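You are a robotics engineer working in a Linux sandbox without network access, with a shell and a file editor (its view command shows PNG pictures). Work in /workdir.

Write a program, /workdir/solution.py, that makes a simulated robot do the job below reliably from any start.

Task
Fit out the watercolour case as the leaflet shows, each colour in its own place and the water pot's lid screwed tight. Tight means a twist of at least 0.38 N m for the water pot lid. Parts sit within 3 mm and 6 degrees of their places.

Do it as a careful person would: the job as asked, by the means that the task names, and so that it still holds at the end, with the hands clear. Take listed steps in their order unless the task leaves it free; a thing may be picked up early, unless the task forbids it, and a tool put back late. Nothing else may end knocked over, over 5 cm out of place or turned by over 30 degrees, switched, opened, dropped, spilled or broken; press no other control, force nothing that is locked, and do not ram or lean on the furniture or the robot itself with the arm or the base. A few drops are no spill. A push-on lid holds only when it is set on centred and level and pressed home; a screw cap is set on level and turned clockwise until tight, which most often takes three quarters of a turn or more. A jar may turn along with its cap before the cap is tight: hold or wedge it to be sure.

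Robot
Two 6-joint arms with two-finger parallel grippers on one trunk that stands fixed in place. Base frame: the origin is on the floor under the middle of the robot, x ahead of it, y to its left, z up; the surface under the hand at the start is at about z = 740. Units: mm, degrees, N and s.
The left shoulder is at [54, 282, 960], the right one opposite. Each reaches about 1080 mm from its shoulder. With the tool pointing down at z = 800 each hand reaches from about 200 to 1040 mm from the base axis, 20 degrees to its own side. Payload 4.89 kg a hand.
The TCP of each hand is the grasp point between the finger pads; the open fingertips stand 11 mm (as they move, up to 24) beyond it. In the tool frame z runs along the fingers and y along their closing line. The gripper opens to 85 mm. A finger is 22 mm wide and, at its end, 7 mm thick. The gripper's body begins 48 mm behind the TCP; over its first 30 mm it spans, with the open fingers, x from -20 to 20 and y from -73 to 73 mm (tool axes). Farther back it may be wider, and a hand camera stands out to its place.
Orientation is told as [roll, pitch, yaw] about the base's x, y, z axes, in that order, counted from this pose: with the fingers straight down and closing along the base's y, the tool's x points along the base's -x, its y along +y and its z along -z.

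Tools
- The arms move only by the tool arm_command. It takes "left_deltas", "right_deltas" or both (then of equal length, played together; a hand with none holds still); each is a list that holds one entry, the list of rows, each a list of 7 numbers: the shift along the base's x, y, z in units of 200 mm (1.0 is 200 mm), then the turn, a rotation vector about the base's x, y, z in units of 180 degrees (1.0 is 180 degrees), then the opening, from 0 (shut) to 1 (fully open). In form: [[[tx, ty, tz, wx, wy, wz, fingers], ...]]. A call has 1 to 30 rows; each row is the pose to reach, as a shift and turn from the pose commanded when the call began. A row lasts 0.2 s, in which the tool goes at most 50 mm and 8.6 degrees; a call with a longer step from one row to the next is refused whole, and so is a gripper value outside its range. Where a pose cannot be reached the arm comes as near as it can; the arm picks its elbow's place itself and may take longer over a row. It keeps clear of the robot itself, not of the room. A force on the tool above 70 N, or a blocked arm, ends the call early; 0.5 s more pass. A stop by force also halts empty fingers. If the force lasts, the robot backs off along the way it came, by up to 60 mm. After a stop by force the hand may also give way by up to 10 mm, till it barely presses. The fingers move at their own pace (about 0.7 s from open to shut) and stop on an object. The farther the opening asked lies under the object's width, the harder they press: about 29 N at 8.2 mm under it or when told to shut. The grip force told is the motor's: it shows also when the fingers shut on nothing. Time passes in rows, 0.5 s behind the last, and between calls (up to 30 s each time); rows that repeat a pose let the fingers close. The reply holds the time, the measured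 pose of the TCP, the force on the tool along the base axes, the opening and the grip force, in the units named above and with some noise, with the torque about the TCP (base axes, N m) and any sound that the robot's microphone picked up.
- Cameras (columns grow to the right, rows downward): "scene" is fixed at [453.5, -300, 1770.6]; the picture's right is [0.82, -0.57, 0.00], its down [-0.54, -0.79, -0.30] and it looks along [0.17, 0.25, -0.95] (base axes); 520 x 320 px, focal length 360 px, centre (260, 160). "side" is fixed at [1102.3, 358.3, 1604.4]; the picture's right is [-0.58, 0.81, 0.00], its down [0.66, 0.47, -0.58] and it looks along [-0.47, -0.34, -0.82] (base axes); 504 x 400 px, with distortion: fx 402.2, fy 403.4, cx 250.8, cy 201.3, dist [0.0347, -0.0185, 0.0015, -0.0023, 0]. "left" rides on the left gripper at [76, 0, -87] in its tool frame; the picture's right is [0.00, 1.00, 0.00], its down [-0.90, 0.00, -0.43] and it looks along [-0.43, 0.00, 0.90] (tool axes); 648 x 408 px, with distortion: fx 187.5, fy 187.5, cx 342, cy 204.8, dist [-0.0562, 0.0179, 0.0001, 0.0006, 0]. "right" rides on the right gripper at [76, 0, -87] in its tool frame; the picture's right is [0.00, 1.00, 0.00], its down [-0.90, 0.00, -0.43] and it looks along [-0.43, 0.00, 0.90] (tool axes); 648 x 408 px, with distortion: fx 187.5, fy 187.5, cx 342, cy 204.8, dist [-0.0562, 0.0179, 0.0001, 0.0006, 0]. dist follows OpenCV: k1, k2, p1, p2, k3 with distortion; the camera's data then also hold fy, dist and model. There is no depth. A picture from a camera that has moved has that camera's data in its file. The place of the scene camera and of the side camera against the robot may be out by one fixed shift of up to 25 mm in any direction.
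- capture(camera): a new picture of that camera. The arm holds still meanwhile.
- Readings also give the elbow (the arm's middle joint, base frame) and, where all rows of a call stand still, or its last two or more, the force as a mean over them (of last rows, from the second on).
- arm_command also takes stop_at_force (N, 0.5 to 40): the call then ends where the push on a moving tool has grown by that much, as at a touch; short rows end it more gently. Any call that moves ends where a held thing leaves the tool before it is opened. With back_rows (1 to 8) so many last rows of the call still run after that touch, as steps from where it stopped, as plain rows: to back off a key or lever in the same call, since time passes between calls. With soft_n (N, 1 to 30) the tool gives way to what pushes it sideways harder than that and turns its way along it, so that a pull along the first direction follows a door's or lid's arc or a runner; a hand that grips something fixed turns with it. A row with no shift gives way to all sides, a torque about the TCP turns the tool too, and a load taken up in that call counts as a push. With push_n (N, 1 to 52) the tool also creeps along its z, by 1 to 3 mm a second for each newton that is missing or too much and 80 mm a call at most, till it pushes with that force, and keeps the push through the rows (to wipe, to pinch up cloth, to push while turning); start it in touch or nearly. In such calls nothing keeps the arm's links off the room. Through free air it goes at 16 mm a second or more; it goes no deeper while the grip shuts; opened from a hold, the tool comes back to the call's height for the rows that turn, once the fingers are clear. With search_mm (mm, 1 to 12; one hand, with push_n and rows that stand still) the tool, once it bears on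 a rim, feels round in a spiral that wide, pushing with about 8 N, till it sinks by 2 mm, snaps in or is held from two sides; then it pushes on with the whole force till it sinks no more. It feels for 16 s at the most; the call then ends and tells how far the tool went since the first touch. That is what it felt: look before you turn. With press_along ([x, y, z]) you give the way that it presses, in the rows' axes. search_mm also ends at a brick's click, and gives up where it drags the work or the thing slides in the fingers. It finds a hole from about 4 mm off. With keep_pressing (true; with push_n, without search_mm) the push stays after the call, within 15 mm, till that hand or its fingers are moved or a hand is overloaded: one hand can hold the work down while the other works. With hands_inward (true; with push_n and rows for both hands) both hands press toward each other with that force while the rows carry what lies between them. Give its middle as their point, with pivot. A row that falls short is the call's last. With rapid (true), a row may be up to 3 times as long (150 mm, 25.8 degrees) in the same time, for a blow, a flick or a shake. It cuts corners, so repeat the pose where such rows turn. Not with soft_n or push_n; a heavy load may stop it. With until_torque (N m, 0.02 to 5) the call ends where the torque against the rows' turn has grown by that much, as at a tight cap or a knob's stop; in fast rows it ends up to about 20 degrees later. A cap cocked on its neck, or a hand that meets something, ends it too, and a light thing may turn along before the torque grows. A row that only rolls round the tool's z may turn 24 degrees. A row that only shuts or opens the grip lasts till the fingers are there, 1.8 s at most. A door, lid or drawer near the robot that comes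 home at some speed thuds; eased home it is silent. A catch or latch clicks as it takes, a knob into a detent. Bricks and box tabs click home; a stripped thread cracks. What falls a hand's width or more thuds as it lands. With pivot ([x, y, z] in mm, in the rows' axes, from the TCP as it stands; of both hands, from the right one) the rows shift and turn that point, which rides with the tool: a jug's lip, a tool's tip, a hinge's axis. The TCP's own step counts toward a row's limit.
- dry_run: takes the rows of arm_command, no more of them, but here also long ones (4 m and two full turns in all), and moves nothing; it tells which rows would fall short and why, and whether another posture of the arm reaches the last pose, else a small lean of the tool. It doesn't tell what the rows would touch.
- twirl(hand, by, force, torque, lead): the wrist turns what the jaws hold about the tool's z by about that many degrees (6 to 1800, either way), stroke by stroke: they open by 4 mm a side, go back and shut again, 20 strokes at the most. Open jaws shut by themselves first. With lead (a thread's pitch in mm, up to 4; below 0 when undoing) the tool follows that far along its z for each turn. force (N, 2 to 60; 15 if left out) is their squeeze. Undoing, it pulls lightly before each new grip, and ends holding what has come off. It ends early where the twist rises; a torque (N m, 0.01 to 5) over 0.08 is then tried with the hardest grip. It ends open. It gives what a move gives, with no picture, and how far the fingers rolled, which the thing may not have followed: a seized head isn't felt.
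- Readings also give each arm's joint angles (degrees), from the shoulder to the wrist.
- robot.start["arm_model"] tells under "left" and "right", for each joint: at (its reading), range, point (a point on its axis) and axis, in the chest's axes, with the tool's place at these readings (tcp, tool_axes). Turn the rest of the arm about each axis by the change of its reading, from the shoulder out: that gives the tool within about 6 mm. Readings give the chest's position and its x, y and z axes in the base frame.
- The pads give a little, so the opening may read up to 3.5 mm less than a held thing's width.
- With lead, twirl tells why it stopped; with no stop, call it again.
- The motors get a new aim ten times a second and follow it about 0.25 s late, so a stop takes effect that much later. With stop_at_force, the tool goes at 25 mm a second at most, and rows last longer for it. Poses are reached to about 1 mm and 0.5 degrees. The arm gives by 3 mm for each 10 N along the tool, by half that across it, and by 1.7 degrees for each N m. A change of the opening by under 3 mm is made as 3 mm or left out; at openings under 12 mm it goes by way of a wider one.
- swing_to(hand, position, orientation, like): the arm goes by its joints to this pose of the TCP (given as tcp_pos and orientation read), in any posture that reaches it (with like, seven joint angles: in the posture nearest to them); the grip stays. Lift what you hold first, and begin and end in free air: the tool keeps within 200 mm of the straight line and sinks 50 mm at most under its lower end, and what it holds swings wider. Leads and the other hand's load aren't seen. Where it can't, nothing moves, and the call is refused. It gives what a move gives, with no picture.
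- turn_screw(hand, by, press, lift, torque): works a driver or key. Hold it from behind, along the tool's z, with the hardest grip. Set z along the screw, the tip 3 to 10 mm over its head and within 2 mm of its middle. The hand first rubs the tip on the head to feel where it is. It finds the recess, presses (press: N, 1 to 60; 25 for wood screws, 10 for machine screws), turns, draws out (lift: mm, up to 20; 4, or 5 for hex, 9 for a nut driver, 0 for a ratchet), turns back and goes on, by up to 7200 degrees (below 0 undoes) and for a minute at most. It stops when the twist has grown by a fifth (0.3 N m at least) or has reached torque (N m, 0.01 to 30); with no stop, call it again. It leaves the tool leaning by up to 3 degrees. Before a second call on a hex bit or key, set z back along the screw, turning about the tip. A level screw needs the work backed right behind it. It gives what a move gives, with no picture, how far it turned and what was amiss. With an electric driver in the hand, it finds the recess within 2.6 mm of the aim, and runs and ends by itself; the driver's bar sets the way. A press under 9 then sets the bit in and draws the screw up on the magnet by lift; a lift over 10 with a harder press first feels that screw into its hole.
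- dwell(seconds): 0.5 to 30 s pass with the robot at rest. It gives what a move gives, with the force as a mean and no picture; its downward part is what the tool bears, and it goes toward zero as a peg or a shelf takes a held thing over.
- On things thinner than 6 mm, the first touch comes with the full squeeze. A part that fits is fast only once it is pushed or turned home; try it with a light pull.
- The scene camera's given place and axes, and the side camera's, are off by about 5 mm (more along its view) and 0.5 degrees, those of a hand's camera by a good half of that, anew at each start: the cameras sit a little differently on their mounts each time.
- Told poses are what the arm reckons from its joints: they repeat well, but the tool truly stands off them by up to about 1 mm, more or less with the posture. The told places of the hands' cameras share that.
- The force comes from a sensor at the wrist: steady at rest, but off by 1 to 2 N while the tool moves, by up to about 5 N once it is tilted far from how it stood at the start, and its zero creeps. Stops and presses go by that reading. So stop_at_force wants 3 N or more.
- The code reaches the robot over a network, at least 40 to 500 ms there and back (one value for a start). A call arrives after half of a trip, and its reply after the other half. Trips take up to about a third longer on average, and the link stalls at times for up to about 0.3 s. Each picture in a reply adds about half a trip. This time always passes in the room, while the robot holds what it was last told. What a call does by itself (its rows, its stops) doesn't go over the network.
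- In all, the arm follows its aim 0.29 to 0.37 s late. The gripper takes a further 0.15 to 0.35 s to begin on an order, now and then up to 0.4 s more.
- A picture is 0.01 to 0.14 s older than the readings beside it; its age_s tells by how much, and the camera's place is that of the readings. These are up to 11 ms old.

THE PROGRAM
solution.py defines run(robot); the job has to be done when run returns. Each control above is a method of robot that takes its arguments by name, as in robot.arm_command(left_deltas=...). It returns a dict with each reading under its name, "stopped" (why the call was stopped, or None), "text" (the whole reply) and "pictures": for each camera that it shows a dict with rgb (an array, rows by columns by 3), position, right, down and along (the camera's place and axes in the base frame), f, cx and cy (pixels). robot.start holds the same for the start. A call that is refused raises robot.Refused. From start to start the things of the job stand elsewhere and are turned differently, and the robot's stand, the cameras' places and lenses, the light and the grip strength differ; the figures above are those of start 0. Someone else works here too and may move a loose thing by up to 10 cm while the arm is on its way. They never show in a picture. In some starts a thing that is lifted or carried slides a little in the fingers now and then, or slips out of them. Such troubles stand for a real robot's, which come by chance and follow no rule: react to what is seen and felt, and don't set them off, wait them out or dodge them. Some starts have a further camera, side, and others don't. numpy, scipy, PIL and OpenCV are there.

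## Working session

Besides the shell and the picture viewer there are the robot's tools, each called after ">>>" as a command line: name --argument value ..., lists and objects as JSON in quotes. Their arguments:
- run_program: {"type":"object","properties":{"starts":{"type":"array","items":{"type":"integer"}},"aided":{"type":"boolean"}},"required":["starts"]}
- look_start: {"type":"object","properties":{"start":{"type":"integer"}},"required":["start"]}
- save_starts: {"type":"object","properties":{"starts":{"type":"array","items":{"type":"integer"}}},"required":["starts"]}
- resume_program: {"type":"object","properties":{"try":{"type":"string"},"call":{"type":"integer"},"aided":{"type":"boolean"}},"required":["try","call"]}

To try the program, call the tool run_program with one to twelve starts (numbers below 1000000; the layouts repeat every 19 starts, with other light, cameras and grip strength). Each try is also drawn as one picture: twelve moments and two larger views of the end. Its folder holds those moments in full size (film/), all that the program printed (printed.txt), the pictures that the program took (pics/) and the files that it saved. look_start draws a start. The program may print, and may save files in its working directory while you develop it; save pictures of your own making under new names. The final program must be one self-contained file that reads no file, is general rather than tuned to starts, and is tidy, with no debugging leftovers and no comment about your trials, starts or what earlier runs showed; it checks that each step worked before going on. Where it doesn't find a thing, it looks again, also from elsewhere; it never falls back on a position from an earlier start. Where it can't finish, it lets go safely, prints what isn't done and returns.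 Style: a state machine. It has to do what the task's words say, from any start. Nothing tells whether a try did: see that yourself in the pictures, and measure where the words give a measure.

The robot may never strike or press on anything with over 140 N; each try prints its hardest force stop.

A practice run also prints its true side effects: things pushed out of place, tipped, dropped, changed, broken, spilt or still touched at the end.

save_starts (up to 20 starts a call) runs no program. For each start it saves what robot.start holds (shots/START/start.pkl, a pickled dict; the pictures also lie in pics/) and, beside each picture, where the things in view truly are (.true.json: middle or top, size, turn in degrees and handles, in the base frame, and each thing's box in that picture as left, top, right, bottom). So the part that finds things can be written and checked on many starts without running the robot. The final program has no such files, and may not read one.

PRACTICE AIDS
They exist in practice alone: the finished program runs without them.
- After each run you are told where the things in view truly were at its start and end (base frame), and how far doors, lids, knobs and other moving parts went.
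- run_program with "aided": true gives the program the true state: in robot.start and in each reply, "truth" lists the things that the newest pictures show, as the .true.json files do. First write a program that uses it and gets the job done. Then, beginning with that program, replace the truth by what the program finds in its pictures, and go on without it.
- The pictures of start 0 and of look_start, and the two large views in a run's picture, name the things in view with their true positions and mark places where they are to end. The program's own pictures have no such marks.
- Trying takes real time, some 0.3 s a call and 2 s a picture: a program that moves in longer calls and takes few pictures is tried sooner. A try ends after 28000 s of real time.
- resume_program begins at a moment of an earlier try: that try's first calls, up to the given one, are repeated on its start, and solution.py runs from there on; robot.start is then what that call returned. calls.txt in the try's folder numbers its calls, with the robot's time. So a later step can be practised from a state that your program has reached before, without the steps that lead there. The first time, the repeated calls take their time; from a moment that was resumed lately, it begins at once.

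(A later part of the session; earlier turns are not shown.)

```bash
cd /workdir && cat src/9_job.py
```

```text
# ---------------------------------------------------------------- the job

MOST_SETBACKS, MOST_TRIES, MOST_SEARCHES, MOST_PROBES = 40, 20, 4, 16
TWISTS = 0.53, 0.49, 0.46, 0.43  # N m: well over what is asked, less so each time that the pot turns in the left hand

# Where the left camera goes to be calibrated on the case: x, y, z, heading, roll and pitch. The right one mirrors it.
STUDY_POSES = ((-50, 20, 200, 0, 0, 0), (-20, 60, 200, -100, 0, 0), (-20, -20, 200, 70, 0, 0),
               (-130, 40, 180, -20, 0, -25), (-40, 140, 200, 0, -25, 0))


class Job:
    """The state machine: each state is a method that gives the next state, or None at the end."""

    def __init__(self, robot):
        self.arms = self.left, self.right = Arm(robot, 'left'), Arm(robot, 'right')
        self.scene = self.part = self.plan = self.lid_plan = self.clamp = self.unsure_at = None
        self.holding = False
        self.setbacks = self.searches = self.inspections = 0

    def run(self):
        state = self.set_up
        while state:
            try:
                state = state()
            except (Setback, ValueError) as setback:
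                print(f'Setback{f" with the {self.part.step.name}" if self.part else ""}: {setback}')
                self.setbacks += 1
                if self.setbacks > MOST_SETBACKS + 3:
                    break
                state = self.recover if self.scene else self.set_up
        undone = [part.step.name for part in self.scene.parts if not part.seated] if self.scene else ['everything']
        print(f'Not done: {", ".join(undone)}.' if undone else 'The case is fitted out.')

    # ------------------------------------------------------------ moving about

    def move(self, arm, goal, extra=()):
        """Takes an arm to a goal, with what it holds and round all that is known."""
        carrying = self.holding and arm is self.plan.arm
        load = carry(inverse(self.plan.grip.pose), skin(self.part.kind.body, 12.0)) if carrying else ()
        obstacles = self.scene.obstacles(but=self.part if self.holding else None, extra=extra)
        arm.go(*route(arm, goal, self.scene.station[2, 3], obstacles, load))

    def park(self, arm):
        place = shift(480, 520 * arm.side, 1050) @ DOWN
        if distance(arm.aim, place) > 10:
            self.move(arm, place) if self.scene else arm.go(place)

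    def travel(self, arm, goal):
        """Takes an arm to a goal once the other one is out of its way."""
        self.park(self.right if arm is self.left else self.left)
        self.move(arm, goal)

    def tour(self, arm, points, height):
        """Pictures of points, which are given in the station's frame."""
        views = []
        arm.opening = FULL_OPENING
        for x, y in points:
            tool = vantage(arm, carry(self.scene.station, [x, y, 0]), height, self.scene.obstacles())
            if tool is not None:
                self.travel(arm, tool)
                views.append(arm.look())
        return views

    def sweep(self, arm, height=210, offset=0):
        """Pictures of an arm's half of the table."""
        columns = 60, 190, 320, 450
        rows = [(x, y) for x, order in ((-190, 1), (-70, -1), (60, 1)) for y in columns[::order]]
        return self.tour(arm, [(x + offset / 2, arm.side * (y - offset)) for x, y in rows], height)

    def views_of(self, pose, reach, height):
        """Pictures from round a place."""
        x, y, _ = place_of(inverse(self.scene.station) @ pose)
        arm = min(self.arms, key=lambda a: np.linalg.norm(a.shoulder - place_of(pose)))
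        return self.tour(arm, [(min(x + reach * i, 90), y + 1.2 * reach * j)
                               for i, j in ((-1, -1), (-1, 1), (1, 1), (1, -1))], height)

    # ------------------------------------------------------------ finding things

    def find_case(self, arm):
        """The case's rough pose, from high over the table."""
        views = []
        for x, y in ((560, 150), (620, -40), (700, 60)):
            arm.go(shift(x, y * arm.side, 1150 + 0.5 * (x - 560)) @ DOWN @ shift(-CAMERA_AT))
            views.append(arm.look())
            guesses = spot(CASE, views, (350, 1050, -500, 500), [MAT_HEIGHT], range(-180, 180, 4), 3)
            for guess in itertools.islice(guesses, 3):
                case, share = fit(CASE, guess, views, [20, 20, 6, 0.01, 0.01, 5], reaches=(5, 4, 3, 2, 2))
                if share > 0.4:
                    return put_at(case, [*case[:2, 3], MAT_HEIGHT])
        raise Setback('the case is not in sight')

    def study_case(self, arm, case):
        """Calibrates the arm's camera on the case and notes the mat's colour; gives the case and the pictures."""
        views, s = [], arm.side
        for x, y, z, heading, roll, pitch in STUDY_POSES:
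            camera = shift(place_of(case) + [x, y * s, z]) @ turn([roll * s, pitch, 0]) @ spin(heading * s) @ DOWN
            arm.go(arm.drawn_in(camera @ shift(-CAMERA_AT)))
            views.append(arm.look())
        case, arm.mount, share = calibrate(case, views)
        if share < 0.4:
            raise Setback('the case was not seen clearly')
        mat = carry(case, [[x, s * y, 0] for x in range(-160, 80, 12) for y in range(170, 410, 12)])
        arm.wood = np.median(np.vstack([sample(view.rgb, view.project(mat[view.sees(mat)])[0]) for view in views]), 0)
        for view in views:
            view.wood = arm.wood
        return case, views

    def set_up(self):
        """Finds the case, calibrates both cameras on it and surveys the table."""
        self.scene, views = None, []
        self.park(self.right)
        case = self.find_case(self.left)
        for arm in self.arms:
            if self.scene:
                self.park(self.left)
            case, pictures = self.study_case(arm, case)
            self.scene = Scene(midway(self.scene.case, case) if self.scene else case)
            views += pictures + self.sweep(arm)
        self.scene.survey(views)
        return self.choose

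    def seek(self):
        """Looks round the place of a setback, or else over the whole table, each time from elsewhere."""
        if self.unsure_at is not None:
            place, self.unsure_at = self.unsure_at, None
            views = self.views_of(place, 55, 190)
        else:
            self.searches += 1
            if self.searches == MOST_SEARCHES - 1:
                self.scene.reconsider()
            height, offset = ((190, 40), (160, -20), (220, 65))[self.searches % 3]
            views = [view for arm in self.arms for view in self.sweep(arm, height, offset)]
        self.scene.follow_case(self.scene.best_views(views, self.scene.case))
        self.scene.survey(views)
        return self.choose

    # ------------------------------------------------------------ taking a part

    def due_parts(self):
        """The leaflet's next part; but first what is in the way, and all pans that have yet to show their colour."""
        loose = [part for part in self.scene.parts if not part.seated]
        known = [part for part in loose if part.pose is not None]
        urgent = [part for part in known if part.in_the_way] \
            + [part for part in known if part.is_doubtful() and loose[0].kind is PAN]
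        return urgent or loose[:1]

    def choose(self):
        """Picks the part to deal with next, or looks round first if something is missing."""
        if self.setbacks >= MOST_SETBACKS:
            return self.finish
        if self.unsure_at is not None:
            return self.seek
        if all(part.seated for part in self.scene.parts):
            return self.inspect
        self.part = part = self.due_parts()[0]
        missing = any(other.pose is None for other in self.scene.parts)
        if self.searches < (MOST_SEARCHES if part.pose is None or part.is_miscast() else missing):
            return self.seek
        part.tries += 1
        return self.finish if part.pose is None or part.tries > MOST_TRIES else self.look

    def make_plan(self):
        """Plans the part's next move; gives the arm for it and the pose over the grip."""
        part = self.part
        ways = [Planner.direct] * part.is_bound_for_seat() + [Planner.topple, Planner.detour, Planner.nudge]
        self.plan = next(filter(None, (way(Planner(self.scene, self.arms, part), part.pose) for way in ways)), None)
        if not self.plan:
            self.unsure_at = part.pose
            self.scene.make_room(part)
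            if part.tries % 4 == 0:
                self.scene.refute(part)
            raise Setback('no way to take it')
        return self.plan.arm, part.pose @ self.plan.grip.pose @ shift(-HOVER * Z)

    def look(self):
        """Measures the part from beside and from above the place of the grip."""
        part, scene = self.part, self.scene
        arm, hover = self.make_plan()
        arm.opening, views = self.plan.grip.opening, []
        for tool in side_views(arm, hover, scene.obstacles())[:1] + [hover]:
            self.travel(arm, tool)
            views.append(arm.look())
        sighting = scene.sight(part, part.pose, views)
        if sighting.share < LEAST_SHARE + 0.07:
            self.unsure_at = part.pose
            scene.refute(part)
            raise Setback('it is not where it was seen')
        part.take(sighting)
        scene.deal_colours()
        if scene.judge(part, views) or part not in self.due_parts():
            return self.choose
        if part.is_doubtful() and tilt_of(part.pose) < 8 and Planner(scene, self.arms, part).peeps(part.pose):
            return self.peep
        taker, start = self.make_plan()
        is_there = taker is arm and distance(start, hover) < 15 and angle_apart(start, hover) < 25
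        if not is_there:
            return self.choose
        return self.nudge if self.plan.purpose == NUDGE else self.take

    def peep(self):
        """Tells a pan of pale paint from one that lies upside down; the light may hide the cake from one side."""
        pan, signs = self.part, []
        for arm, tool in Planner(self.scene, self.arms, pan).peeps(pan.pose):
            self.travel(arm, tool)
            view = arm.look()
            pose, share = fit(PAN.shape, pan.pose, [view], [1, 1, 0.01, 0.01, 0.01, 2], reaches=(6, 4, 3))
            if share > 0.2:
                signs.append(cake_sign(pose, view))
                if len(signs) > 1 or signs[0] > 1:
                    pan.cake_signs[0] = max(signs)
                if max(signs) > 1:
                    break
        if signs and not pan.shows_cake():
            pan.turn_over()
        self.scene.deal_colours()
        return self.choose

    def holds(self):
        """Whether the jaws stand at the width of the part."""
        width, kind = self.plan.grip.width, self.part.kind
        return -kind.give * kind.stretch(width) < self.plan.arm.width - width < 2.5

    def miss(self, grip, trouble):
        """Notes a grip that failed, so that another is tried next; gives the setback."""
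        self.part.misses.append(self.part.pose @ grip.pose)
        self.unsure_at = self.part.pose
        return Setback(trouble)

    def enclose(self, arm, grip):
        """Brings the open fingers down on both sides of the part."""
        tool = self.part.pose @ grip.pose
        arm.opening = grip.opening
        self.move(arm, tool @ shift((10 - HOVER) * Z))
        if arm.feel(tool, 16, 2.5, 6) and np.linalg.norm(place_of(tool - arm.pose)) > 2:
            arm.withdraw(-35 * tool[:3, 2])
            raise self.miss(grip, 'the fingers met something')

    def grasp(self, arm, grip):
        self.enclose(arm, grip)
        self.holding, kind = True, self.part.kind
        arm.set_jaws(grip.width - kind.squeeze * kind.stretch(grip.width))
        if not self.holds():
            self.let_go(arm, grip.opening)
            raise self.miss(grip, 'the grip missed')

    def nudge(self):
        """Slides the part along between the open fingers, to be taken anew."""
        part, (arm, grip, target, _) = self.part, self.plan
        self.enclose(arm, grip)
        way = place_of(target - part.pose)
        arm.feel(shift(way + unit(way) * (grip.opening - grip.width) / 2) @ arm.aim, 30, 2, 8)
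        arm.go(shift(-unit(way) * (grip.opening - grip.width) / 2) @ arm.aim)
        part.pose = put_at(part.pose, [*(arm.pose @ inverse(grip.pose))[:2, 3], part.pose[2, 3]])
        arm.withdraw(HOVER * Z)
        return self.choose

    def take(self):
        """Grips the part and lifts it; a round part is first centred by a grip across the one that counts."""
        part, (arm, grip, _, purpose) = self.part, self.plan
        if purpose == SEAT and part.kind.is_round and tilt_of(part.pose) < 3:
            planner = Planner(self.scene, self.arms, part)
            crosswise = (grip._replace(pose=spin(yaw) @ grip.pose) for yaw in (90, -90, 75, -75, 60, -60))
            for across in itertools.islice((g for g in crosswise if planner.can_take(arm, g, part.pose)), 1):
                self.grasp(arm, across)
                self.let_go(arm, across.opening)
        self.grasp(arm, grip)
        arm.withdraw(32 * Z)
        if not self.holds():
            raise Setback('it slid in the fingers')
        return self.clamp_pot if purpose == SEAT and part.kind is SHUT_POT and not part.is_tight else self.bring

    def let_go(self, arm, opening):
        arm.set_jaws(opening)
        self.holding = False
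        arm.withdraw(HOVER * Z)

    # ------------------------------------------------------------ putting it down

    def bring(self):
        """Takes the part over its target; over a seat, looks where the case now stands."""
        part, scene, (arm, grip, target, purpose) = self.part, self.scene, self.plan
        self.travel(arm, shift(25 * Z) @ target @ grip.pose)
        if not self.holds():
            raise Setback('it left the fingers')
        if purpose != SEAT:
            return self.lay if purpose == LAY else self.topple
        part.pose = arm.pose @ inverse(grip.pose)
        if not scene.follow_case([arm.look()]):
            self.unsure_at = scene.case
            raise Setback('the case is not where it was')
        self.plan = Plan(arm, grip, Planner(scene, self.arms, part).seat_for(arm, grip), SEAT)
        if self.plan.target is None:
            raise Setback('its seat is out of reach')
        if np.linalg.norm(place_of(shift(25 * Z) @ self.plan.target @ grip.pose - arm.pose)) > 12:
            part.tries += 1
            return self.bring if part.tries <= MOST_TRIES else self.recover
        return self.set_lid_on if part.kind is LID else self.seat

    def lower(self, depth):
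        """Lowers the part on its target till it touches; gives how far above the target it then is."""
        arm, grip, target, _ = self.plan
        tool = target @ grip.pose
        arm.go(shift(18 * Z) @ tool)
        arm.feel(shift(-depth * Z) @ tool, 8 + depth, 1, 4)
        return arm.pose[2, 3] - tool[2, 3]

    def lay(self):
        """Lays the part down on the mat, to be taken anew."""
        part, (arm, grip, target, _) = self.part, self.plan
        self.lower(3)
        part.pose, part.in_the_way = lying_flat(part.kind, target, [self.scene.station[2, 3]]), False
        self.let_go(arm, grip.width + RELEASE_GAP)
        return self.choose

    def topple(self):
        """Stands the rail on its far end and lowers the other one, so that it swivels in the fingers."""
        arm, grip, target, _ = self.plan
        self.lower(8)
        arm.play(swivel(arm.aim), stop_at_force=15)
        self.part.pose = self.unsure_at = target @ grip.pose @ inverse(UPENDED @ END_HOLD) @ shift(4 * Z)
        self.let_go(arm, grip.opening)
        return self.choose

    def seat(self):
        """Lowers the part into its seat; if it catches on the rim, feels round for the way in."""
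        part, (arm, grip, target, _) = self.part, self.plan
        height = self.lower(3)
        if height > 1.5:
            arm.press([arm.aim] * 3, 8, search_mm=2.5 if part.kind.is_round and height < 5 else 4)
            height = arm.pose[2, 3] - (target @ grip.pose)[2, 3]
        if height > 2.5:
            arm.withdraw(30 * Z)
            self.unsure_at = target
            raise Setback('it does not go into its seat')
        part.pose = target
        self.let_go(arm, grip.width + RELEASE_GAP)
        return self.check

    def check(self):
        """Makes sure that the part lies in its seat; a rail, which will bear the pans, is seen from all sides."""
        part, scene = self.part, self.scene
        part.seated = True
        if part.kind is RAIL or not scene.is_seated(part, [self.plan.arm.look()]):
            self.unsure_at = part.pose
            self.seek()
        if not part.seated:
            raise Setback('it does not lie in its seat')
        self.searches = 0
        return self.choose

    # ------------------------------------------------------------ the lid

    def set_lid_on(self):
        """Sets the lid on the pot; where it comes down on the rim, the tilting torque tells which way the neck is."""
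        arm, grip, target, _ = self.plan
        tool = target @ grip.pose
        arm.go(shift(18 * Z) @ tool)
        idle, rim = arm.idle_torque(), -np.inf
        for _ in range(MOST_PROBES):
            arm.go(shift(5 * Z) @ tool)
            if not arm.feel(shift(-10 * Z) @ tool, 15, 1, 4):
                arm.withdraw(35 * Z)
                self.unsure_at = target
                raise Setback('the pot is not under it')
            rim = max(rim, arm.pose[2, 3])
            lever = np.cross(Z, arm.press([arm.aim] * 6, 12) - idle)
            if arm.pose[2, 3] < max(tool[2, 3] - 4.2, rim - 3.8):
                return self.start_thread
            tool = shift(place_of(arm.pose - tool) * [1, 1, 0] + 0.7 * unit(lever)) @ tool
            arm.go(shift(4 * Z) @ arm.aim)
        return self.lift_pot

    def start_thread(self):
        """Turns the lid on while the pot stands in its ring, with the tool in line with the pot."""
        arm, grip, target, _ = self.plan
        tool = target @ grip.pose
        if distance(arm.pose, tool) > 1.8:
            arm.set_jaws(grip.opening)
            arm.go(put_at(tool, [*tool[:2, 3], arm.pose[2, 3]]))
            arm.set_jaws(grip.width - LID.squeeze)
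        arm.press([arm.aim @ spin(yaw) for yaw in np.arange(7.5, 211, 7.5)], 10)
        return self.lift_pot

    def lift_pot(self):
        """Lifts the lid; that the pot hangs on it shows when the other hand takes hold."""
        arm, grip, _, _ = self.lid_plan = self.plan
        self.part.pose = arm.pose @ inverse(grip.pose)
        self.part = self.scene.join(self.part)
        self.plan = Plan(arm, grip._replace(pose=inverse(self.part.pose) @ arm.pose), None, SEAT)
        arm.withdraw(60 * Z)
        return self.clamp_pot

    def hand_blocks(self, arm):
        return moved(arm.aim, palm_blocks(FULL_OPENING) + HOUSING + moved(inverse(self.plan.grip.pose), SHUT_POT.body))

    def clamp_pot(self):
        """The left hand takes the pot that hangs from the right."""
        left, right, grip = self.left, self.right, self.plan.grip
        left.opening = 56
        clamp = plan_clamp(Planner(self.scene, self.arms, self.part), left, right, grip)
        if not clamp:
            raise Setback('no room for both hands')
        tool = clamp.pot @ grip.pose
        self.travel(right, spin_about(tool, np.mean(clamp.headings) - heading_of(tool)))
        if not self.holds():
            raise Setback('it left the fingers')
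        self.move(left, clamp.holder @ shift(-100 * Z), self.hand_blocks(right))
        self.clamp = clamp
        if left.feel(clamp.holder, 30, 3, 6):
            raise Setback('the left fingers met something')
        left.set_jaws(0)
        if left.width < 25:
            self.unsure_at = self.scene.seat(self.part)
            self.part, self.plan = self.scene.split(self.part), self.lid_plan
            raise Setback('the pot does not hang on it')
        return self.tighten

    def tighten(self):
        """Turns the lid stroke by stroke till it is tight; where the pot turns along, the left hand grips it anew."""
        arm, (first, last) = self.right, self.clamp.headings
        place, twists = place_of(arm.aim) + 2.5 * Z, list(TWISTS)
        for stroke in range(16):
            begin, end = (shift(place - min(1.5, 0.25 * stroke) * Z) @ spin(yaw) @ DOWN for yaw in (first, last))
            arm.set_jaws(50)
            arm.go(begin)
            arm.set_jaws(0)
            if not self.holds():
                raise Setback('the lid is not between the fingers')
            slack = arm.torque[2]
            if not arm.play(arm.line(begin, end, 45, 5) + [end], until_torque=0.15):
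                continue
            for _ in range(min(11, int(wrap(heading_of(arm.aim) - last) / 2) + 1)):
                arm.play([arm.aim @ spin(2)] * 2)
                if abs(arm.torque[2] - slack) >= twists[0]:
                    self.part.is_tight = True
                    return self.hand_back
            if wrap(heading_of(arm.aim) - last) > 0:
                self.left.set_jaws(48)
                self.left.set_jaws(0)
                twists = twists[1:] or twists
        raise Setback('the lid does not get tight')

    def unclamp(self):
        self.left.set_jaws(56)
        self.left.withdraw(-100 * self.left.aim[:3, 2])
        self.clamp = None
        self.move(self.left, shift(480, 520, 1050) @ DOWN, self.hand_blocks(self.right))

    def hand_back(self):
        """The right hand takes the shut pot over, to put it back into its ring."""
        arm, clamp = self.right, self.clamp
        arm.set_jaws(50)
        arm.go(put_at(spin(np.mean(clamp.headings)) @ DOWN, place_of(arm.aim)))
        arm.set_jaws(0)
        grip = self.plan.grip._replace(pose=inverse(clamp.pot) @ arm.pose)
        self.plan = Plan(arm, grip, Planner(self.scene, self.arms, self.part).seat_for(arm, grip), SEAT)
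        self.unclamp()
        if self.plan.target is None:
            raise Setback('no way back to the ring')
        return self.bring

    # ------------------------------------------------------------ setbacks and the end

    def recover(self):
        """Lays down what is still held, or notes where it was lost; then looks round there."""
        if self.clamp:
            self.right.set_jaws(0)
            if not self.holds():
                self.left.feel(shift(-100 * Z) @ self.left.aim, 50, 2, 4)
            self.unclamp()
        if self.holding:
            part, (arm, grip, _, _) = self.part, self.plan
            arm.play([arm.aim])
            part.pose = arm.pose @ inverse(grip.pose)
            if self.holds():
                planner = Planner(self.scene, self.arms, part)
                rests = itertools.chain.from_iterable(planner.rests(arm, grip, roll) for roll in (0, 90, -90, 180))
                self.plan = Plan(arm, grip, next(rests, [None])[0], LAY)
                if self.plan.target is not None and self.setbacks <= MOST_SETBACKS + 1:
                    return self.bring
            if arm.is_laden():
                arm.feel(shift(-200 * Z) @ arm.aim, 200, 3, 4)
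            self.unsure_at, part.pose = part.pose, None
            self.let_go(arm, grip.opening)
        return self.choose

    def inspect(self):
        """Looks the whole case over once more."""
        self.part, self.unsure_at, self.inspections = None, self.scene.case, self.inspections + 1
        self.seek()
        return self.finish if all(part.seated for part in self.scene.parts) or self.inspections > 3 else self.choose

    def finish(self):
        """Takes both hands clear."""
        for arm in self.arms:
            self.park(arm)
        return None


def run(robot):
    Job(robot).run()
```

```bash
cd /workdir && cat src/1_head.py src/2_geom.py src/3_shapes.py
```

```text
"""Fits out the watercolour case in the order that its leaflet shows.

Units are mm, degrees and N. A pose is a 4 x 4 matrix in the robot's base frame.
"""
import functools
import itertools
import time
from collections import namedtuple

import cv2
import numpy as np
from scipy.ndimage import map_coordinates
from scipy.optimize import linear_sum_assignment
from scipy.spatial import ConvexHull
from scipy.spatial.transform import Rotation


# ---------------------------------------------------------------- geometry

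X, Y, Z = np.eye(3)


def unit(v):
    v = np.asarray(v, float)
    return v / (np.linalg.norm(v, axis=-1, keepdims=True) + 1e-12)


def shift(*xyz):
    pose = np.eye(4)
    pose[:3, 3] = np.hstack(xyz)
    return pose


def turn(vector):
    pose = np.eye(4)
    pose[:3, :3] = Rotation.from_rotvec(vector, degrees=True).as_matrix()
    return pose


def spin(degrees):
    return turn(Z * degrees)


def spin_about(pose, degrees):
    """The pose, turned about the upright through its origin."""
    return put_at(spin(degrees) @ pose, place_of(pose))


def inverse(pose):
    return np.linalg.inv(pose)


def carry(pose, points):
    return np.asarray(points, float) @ pose[:3, :3].T + pose[:3, 3]


def place_of(pose):
    return pose[..., :3, 3]


def put_at(pose, position):
    pose = pose.copy()
    pose[:3, 3] = position
    return pose


def turn_of(pose):
    return Rotation.from_matrix(pose[:3, :3]).as_rotvec(degrees=True)


def yaw_of(pose):
    return np.degrees(np.arctan2(pose[1, 0] - pose[0, 1], pose[0, 0] + pose[1, 1]))


def angle_between(a, b):
    return np.degrees(np.arccos(np.clip(unit(a) @ unit(b), -1, 1)))


def tilt_of(pose):
    return angle_between(pose[:3, 2], Z)


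def angle_apart(a, b):
    return np.linalg.norm(turn_of(inverse(a) @ b))


def swing(a, b):
    """The shortest turn that takes direction a to direction b."""
    return turn(unit(np.cross(a, b)) * angle_between(a, b))


def midway(a, b):
    return put_at(a @ turn(turn_of(inverse(a) @ b) / 2), place_of(a + b) / 2)


def wrap(degrees, period=360):
    return (degrees + period / 2) % period - period / 2


def distance(a, b):
    """Horizontal distance of two poses."""
    return np.linalg.norm(a[:2, 3] - b[:2, 3])


def block(x0, x1, y0, y1, z0, z1):
    """A box as (pose of its middle, half sizes)."""
    low, high = np.array([x0, y0, z0], float), np.array([x1, y1, z1], float)
    return shift((low + high) / 2), np.abs(high - low) / 2


def moved(pose, blocks):
    return [(pose @ middle, half) for middle, half in blocks]


def corners(middle, half):
    return carry(middle, np.array(list(itertools.product((-1, 1), repeat=3))) * half)


def skin(blocks, spacing):
    """Points on the faces of boxes."""
    points = []
    for middle, half in blocks:
        axes = [np.linspace(-1, 1, int(np.ceil(2 * h / spacing)) + 1) for h in half]
        grid = np.stack(np.meshgrid(*axes), -1).reshape(-1, 3)
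        points.append(carry(middle, grid[np.abs(grid).max(1) == 1] * half))
    return np.vstack(points)


class Obstacles:
    """Boxes to keep clear of."""

    def __init__(self, blocks):
        self.middles = np.array([middle for middle, _ in blocks])
        self.halves = np.array([half for _, half in blocks])
        self.extents = np.einsum('nij,nj->ni', np.abs(self.middles[:, :3, :3]), self.halves)

    def gap(self, points, limit):
        """Least distance from the points to the boxes, up to a limit; below zero inside one."""
        points, places = np.atleast_2d(points), place_of(self.middles)
        apart = np.maximum(points.min(0) - places, places - points.max(0)) - self.extents
        near = apart.max(1) < limit
        out = np.abs((points - places[near, None]) @ self.middles[near, :3, :3]) - self.halves[near, None]
        away = np.linalg.norm(np.maximum(out, 0), axis=2) + np.minimum(out.max(2), 0)
        return away.min(initial=limit)

    def clear(self, points, margin):
        return self.gap(points, margin) >= margin


def hidden(eye, points, blocks):
    """Which of the sight lines from the eye to the points pass through a box."""
    if not blocks or not len(points):
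        return np.zeros(len(points), bool)
    middles = np.array([b[0] for b in blocks])
    halves = np.array([b[1] for b in blocks])[:, None]
    start = (eye - place_of(middles))[:, None] @ middles[:, :3, :3]
    way = (points - eye) @ middles[:, :3, :3] + 1e-9
    a, b = (-halves - start) / way, (halves - start) / way
    enter, leave = np.minimum(a, b).max(2), np.maximum(a, b).min(2)
    return ((enter < leave) & (enter < 1) & (leave > 0)).any(0)


# ---------------------------------------------------------------- the gripper

DOWN = turn(180 * Y)
CAMERA_AT = np.array([76.0, 0.0, -87.0])
FULL_OPENING = 85.0
HOUSING = [block(38, 102, -26, 26, -124, -74), block(-44, 44, -44, 44, -292, -150)]


def fingertip(width):
    """How far the fingertips stand beyond the TCP at this opening."""
    return 24.3 - 57.15 + np.sqrt(57.15 ** 2 - (width / 2 - 5.5) ** 2)


def finger_blocks(width):
    tip, y = fingertip(width), width / 2
    return [block(-11, 11, s * y, s * (y + thickness), tip - back, tip - front)
            for s in (1, -1) for thickness, front, back in ((7, 0, 7), (13.5, 7, 41))]


def palm_blocks(width):
    tip, y, span = fingertip(width), width / 2, 62 + 0.13 * width
    return [block(-19, 19, s * (y + 1), s * (y + 34), tip - 60, tip - 41) for s in (1, -1)] \
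        + [block(-20, 20, -span, span, -85, -40), block(-38, 38, -42, 42, -150, -72)]


@functools.lru_cache(maxsize=None)
def finger_points(opening, width):
    """Points on the fingers as they go from an opening to a width."""
    return skin(finger_blocks(opening) + finger_blocks(width), 4.0)


@functools.lru_cache(maxsize=None)
def palm_points(opening):
    """Points on the hand behind its fingers."""
    return skin(palm_blocks(opening) + HOUSING, 18.0)


@functools.lru_cache(maxsize=None)
def hand_points(opening):
    return np.vstack([skin(finger_blocks(opening), 12.0), palm_points(opening)])


def heading_of(tool):
    """The tool's yaw, once it is stood upright."""
    return yaw_of(swing(tool[:3, 2], -Z) @ tool @ DOWN)

# ---------------------------------------------------------------- shapes

def circle(radius, sides=24):
    angles = np.arange(sides) * 2 * np.pi / sides
    return radius * np.c_[np.cos(angles), np.sin(angles)]


def rectangle(x, y):
    return np.array([[x, y], [-x, y], [-x, -y], [x, -y]], float)


def stack(*layers):
    """The corners of a convex body, from (outline, height) pairs."""
    return np.vstack([np.c_[outline, np.full(len(outline), z)] for outline, z in layers])


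def ridges(vertices, spacing, most=80):
    """Samples on the edges of a convex piece: point, tangent and both faces' normals."""
    hull = ConvexHull(vertices)
    samples = []
    for a, neighbours in enumerate(hull.neighbors):
        for k, b in enumerate(neighbours):
            n1, n2 = hull.equations[[a, b], :3]
            if a < b and n1 @ n2 < 0.9999:
                p, q = vertices[np.delete(hull.simplices[a], k)]
                count = np.clip(round(np.linalg.norm(q - p) / spacing), 1, most)
                samples += [[p + (q - p) * (i + 0.5) / count, unit(np.cross(n1, n2)), n1, n2]
                            for i in range(count)]
    return np.array(samples)


def decal(outline, z, spacing):
    """Samples round a dark patch on a top face; the outline runs anticlockwise."""
    samples = []
    for p, q in zip(outline, np.roll(outline, -1, 0)):
        count = max(1, round(np.linalg.norm(q - p) / spacing))
        samples += [[[*(p + (q - p) * (i + 0.5) / count), z], [*unit(p - q), 0], Z, Z]
                    for i in range(count)]
    return np.array(samples)


class Shape:
    """The edges that a part shows, and the tint that sets it off from what lies round it."""

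    def __init__(self, tint, solid, patches=(), shading=0.0, blocks=()):
        samples = np.vstack([solid, *patches])
        self.tint, self.shading, self.blocks = tint, shading, list(blocks)
        self.points, self.tangents = samples[:, 0], samples[:, 1]
        self.normals = samples[:, 2:].swapaxes(0, 1)
        self.values = np.ones((2, len(samples)))
        self.values[1, len(solid):] = 0

    def steps(self, poses, eye, every=1):
        """For each pose and sample the expected step in tint across the edge; 0 if unseen."""
        local = np.einsum('hji,hj->hi', poses[:, :3, :3], eye - place_of(poses))
        grazing = 0.06 * np.linalg.norm(local, axis=1, keepdims=True)
        seen = []
        for normals, values in zip(self.normals[:, ::every], self.values[:, ::every]):
            facing = local @ normals.T - (self.points[::every] * normals).sum(1) > grazing
            seen.append(facing * values * (1 + self.shading * poses[:, 2, :3] @ normals.T))
        step = seen[0] - seen[1]
        return np.sign(step) * (np.abs(step) > 0.25)


def box_edges(*profile):
    """The edges of a box-like body, from (half length, half width, height) triples."""
    return ridges(stack(*((rectangle(x, y), z) for x, y, z in profile)), 3.0, 18)


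def round_edges(*profile):
    """The edges of a round body, from (radius, height) pairs."""
    return ridges(stack(*((circle(radius), z) for radius, z in profile)), 4.0)


# ---------------------------------------------------------------- the kit and its leaflet

# The case's frame: origin in the middle of its underside, x to its back, y to its left.
FLOOR = 8.0
RAIL_ROWS, RAIL_Y, CELL_PITCH = (45.0, -16.0), 55.5, 26.0
SPONGE_AT, DISH_AT, RING_AT = (46.0, -56.3), (-17.0, -88.2), (46.0, -114.2)
FORK_X, FORK_YS = -64.0, (-20.0, 60.0)
CASE_WALLS = [wall for s in (1, -1) for wall in (block(s * 84.4, s * 92, -153, 153, 0, 18),
                                                 block(-92, 92, s * 145.1, s * 153, 0, 18))]


def case_blocks():
    blocks = list(CASE_WALLS)
    for s in (1, -1):
        for x in RAIL_ROWS:
            y = RAIL_Y + s * 80.9
            blocks.append(block(x - 22.8, x + 22.8, y, y + s * 3.7, FLOOR, 13))
            blocks += [block(x + q * 19.15, x + q * 22.85, y, y - s * 14.6, FLOOR, 13) for q in (1, -1)]
        for (x, y), a, b in ((SPONGE_AT, 20.75, 13.7), (DISH_AT, 20.75, 26.75)):
            blocks += [block(x + s * a, x + s * (a + 2.8), y - b - 2.8, y + b + 2.8, FLOOR, 12),
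                       block(x - a - 2.8, x + a + 2.8, y + s * b, y + s * (b + 2.8), FLOOR, 12)]
        blocks += [block(FORK_X + s * 6, FORK_X + s * 10, y - 4, y + 4, FLOOR, 22) for y in FORK_YS]
    blocks += [block(FORK_X - 10, FORK_X + 10, y - 4, y + 4, FLOOR, 14) for y in FORK_YS]
    for k in range(16):
        blocks += moved(shift(RING_AT, 0) @ spin(22.5 * k), [block(19.8, 23.5, -4.6, 4.6, FLOOR, 15)])
    return blocks


def case_shape():
    blocks = case_blocks()
    samples = np.vstack([ridges(corners(*b), 4.0) for b in blocks])
    samples[:, 0, 2] = np.maximum(samples[:, 0, 2], FLOOR) + 0.8
    inside = (np.abs(samples[:, 0, 0]) < 85) & (np.abs(samples[:, 0, 1]) < 146)
    return Shape('wood', samples[inside], blocks=blocks)


CASE = case_shape()
CASE_OUTLINE = block(-92, 92, -153, 153, 0, 60)
CASE_FLOOR = block(-92, 92, -153, 153, 0, FLOOR)

# The work station, in the frame of the case as it stands on its mat at first.
MAT_HEIGHT, MAT_THICKNESS, REST_HEIGHT = 749.0, 9.0, 8.7
TABLE = block(-202, 230, -535, 535, -50, -MAT_THICKNESS)
MAT = block(-174, 105, -431, 431, -MAT_THICKNESS, 0)
LEAFLET_STAND = moved(shift(118.5, 0, 1) @ turn(20 * Y), [block(0, 80, -262, 158, -12, 310)]) \
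    + [block(108, 130, -262, 158, -MAT_THICKNESS, 4), block(130, 300, -262, 158, -MAT_THICKNESS, 30)]
TUB = block(119, 300, 216, 502, -MAT_THICKNESS, 64)
BRUSH_REST = [block(-154, -133, y - 4, y + 4, 0, 22) for y in (-30, 49)]
FURNITURE = LEAFLET_STAND + [TUB] + BRUSH_REST


# Hues: ranges of green to red, of blue to red and of blue itself, as logarithms and against the mat's.
ANY = (-9, 9)
ANY_HUE = (ANY, ANY, ANY)
GREY, WHITE = ((-0.05, 0.5), (0.1, 0.9), ANY), ((-0.05, 0.5), (0.1, 0.9), (0.25, 9))
BLUE, YELLOW, RED = ((0.2, 9), (0.55, 9), ANY), ((-0.3, 0.3), (-9, -0.2), ANY), ((-9, -0.35), (-9, 0.1), ANY)


class Kind:
    """A sort of part. Its origin is in its middle, z points up and the fingers close along y.

    depth: how far beyond its middle the fingertips go. offsets: where along a side it may be held.
    leans: how far the tool may lean on it while it is seated. turns: the yaws that seat it alike,
    or for a round part the tool's headings. squeeze: how far under its width the jaws are sent,
    give: how far under it they may then stand.
    """

    def __init__(self, size, shape, hues, depth, offsets=(0,), leans=15, turns=(0, 180), squeeze=10,
                 give=4.5, is_round=False, body=None):
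        self.size, self.shape, self.hues = np.array(size, float), shape, hues
        self.depth, self.offsets, self.leans, self.turns = depth, offsets, leans, turns
        self.squeeze, self.give, self.is_round, self.is_long = squeeze, give, is_round, size[0] > 100
        half = self.size / 2
        if is_round:
            self.body = [(spin(yaw), half * [1, 0.58, 1]) for yaw in (0, 60, 120)]
        else:
            self.body = [body or (np.eye(4), half)]

    def stretch(self, width):
        """By what factor squeeze and give grow in a hold across this width."""
        return max(1.0, width / self.size[1])

    def height(self, poses):
        """How far the middle lies above the lowest point in these attitudes."""
        up = np.abs(poses[..., 2, :3])
        if self.is_round:
            return (np.hypot(up[..., 0], up[..., 1]) * self.size[0] + up[..., 2] * self.size[2]) / 2
        return up @ self.size / 2


PAN_EDGES = box_edges((9.7, 15.2, -4.5), (9.7, 15.2, 6))
RIM_EDGES = box_edges((9.7, 15.2, 4.5), (9.7, 15.2, 6))
CAKE = decal(rectangle(7.8, 13.3), 6.2, 3.0)
PAINTED_PAN = Shape('white', PAN_EDGES, [CAKE], shading=0.7)
WHITE_TOP, PAINTED_TOP = Shape('white', RIM_EDGES, shading=0.7), Shape('white', RIM_EDGES, [CAKE], shading=0.7)
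PAN_ON_ITS_SIDE = Shape('white', box_edges((9.2, 15.2, -6.5), (9.2, 15.2, 6.5)), shading=0.7)
POT_EDGES = round_edges((18, -21), (19.3, -18.5), (19.3, 4), (16.3, 21))
SHUT_POT_EDGES = round_edges((18, -22.5), (19.3, -20), (20.3, 9.5), (20.3, 22))
HANDLE_EDGES = ridges(stack((circle(3, 12), -62), (circle(5, 12), -35), (circle(5, 12), 62))[:, [2, 0, 1]], 4.0)
ANY_HEADING = (0, 30, -30, 60, -60, 90, -90)

RAIL = Kind((161, 37, 8), Shape('grey', box_edges((80.5, 18.5, 1), (80.5, 18.5, 2.5), (78, 17, 5))), GREY, 2.0,
            offsets=(0, 0.12, -0.12, 0.24, -0.24, 0.34, -0.34))
PAN = Kind((19, 30, 14), Shape('white', PAN_EDGES, shading=0.7), ANY_HUE, 0.5,
           offsets=(0, 0.18, -0.18, 0.36, -0.36), leans=5)
SPONGE = Kind((40, 26, 20), Shape('yellow', box_edges((19.3, 12.3, -9), (19.7, 13, 9.5))), YELLOW, 3.0,
              offsets=(0, 0.2, -0.2), give=9.5)
DISH = Kind((52, 40, 15), Shape('white', box_edges((24, 18, -7.5), (26, 20, 7.5)), shading=0.7), WHITE, 1.5,
            offsets=(0, 0.2, -0.2))
POT = Kind((38.6, 38.6, 42), Shape('cool', POT_EDGES, [decal(circle(13.3), 21, 4.0)]), GREY, 7.0,
           turns=ANY_HEADING, is_round=True)
LID = Kind((40.6, 40.6, 13), Shape('cool', round_edges((19.8, -6.5), (20.3, 6))), BLUE, 3.5,
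           leans=0, turns=(110, 90), is_round=True)
SHUT_POT = Kind((40.6, 40.6, 45), Shape('cool', SHUT_POT_EDGES), BLUE, -15.0,
                leans=0, turns=ANY_HEADING, give=6.0, is_round=True)
BRUSH = Kind((124, 10, 10), Shape('red', HANDLE_EDGES), RED, 4.0, offsets=(0.1, 0, 0.2), turns=(0,),
             body=block(-62, 112, -5, 5, -5, 5))

# The paints in the leaflet's order, each with its colour as a multiple of the mat's.
PAINTS = {'white': (1.56, 1.86, 2.29), 'yellow': (1.75, 1.69, 0.56), 'orange': (1.76, 1.00, 0.54),
          'red': (1.38, 0.41, 0.48), 'pink': (1.61, 1.05, 1.76), 'purple': (0.87, 0.57, 1.61),
          'blue': (0.41, 0.63, 1.94), 'teal': (0.37, 1.36, 1.70), 'green': (0.53, 1.19, 0.57),
          'beige': (1.49, 1.43, 1.16), 'brown': (0.92, 0.68, 0.60), 'black': (0.40, 0.43, 0.53)}
SHADED_WHITE = (1.5, 1.62, 1.85)
PALE = [list(PAINTS).index(colour) for colour in ('white', 'beige')]
BLANK_COSTS = np.array([0.0] + [1.0] * (len(PAINTS) - 1))

Step = namedtuple('Step', 'name kind seat')


def leaflet():
    """The parts in the order of the leaflet, each with its pose in the case."""
    steps = [Step(f'{row} rail', RAIL, shift(x, RAIL_Y, FLOOR + 4) @ spin(90))
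             for row, x in zip(('back', 'front'), RAIL_ROWS)]
    for number, colour in enumerate(PAINTS):
        cell = RAIL_ROWS[number // 6], RAIL_Y + (2.5 - number % 6) * CELL_PITCH
        steps.append(Step(f'{colour} pan', PAN, shift(cell, FLOOR + 10) @ spin(90)))
    return steps + [Step('sponge', SPONGE, shift(SPONGE_AT, FLOOR + 10)),
                    Step('dish', DISH, shift(DISH_AT, FLOOR + 7.5) @ spin(90)),
                    Step('water pot', POT, shift(RING_AT, FLOOR + 21)),
                    Step('lid', LID, shift(RING_AT, FLOOR + 48.5)),
                    Step('brush', BRUSH, shift(FORK_X, 32.3, 19) @ spin(-90))]


LEAFLET = leaflet()
SHUT_POT_STEP = Step('shut water pot', SHUT_POT, shift(RING_AT, FLOOR + SHUT_POT.size[2] / 2))
```

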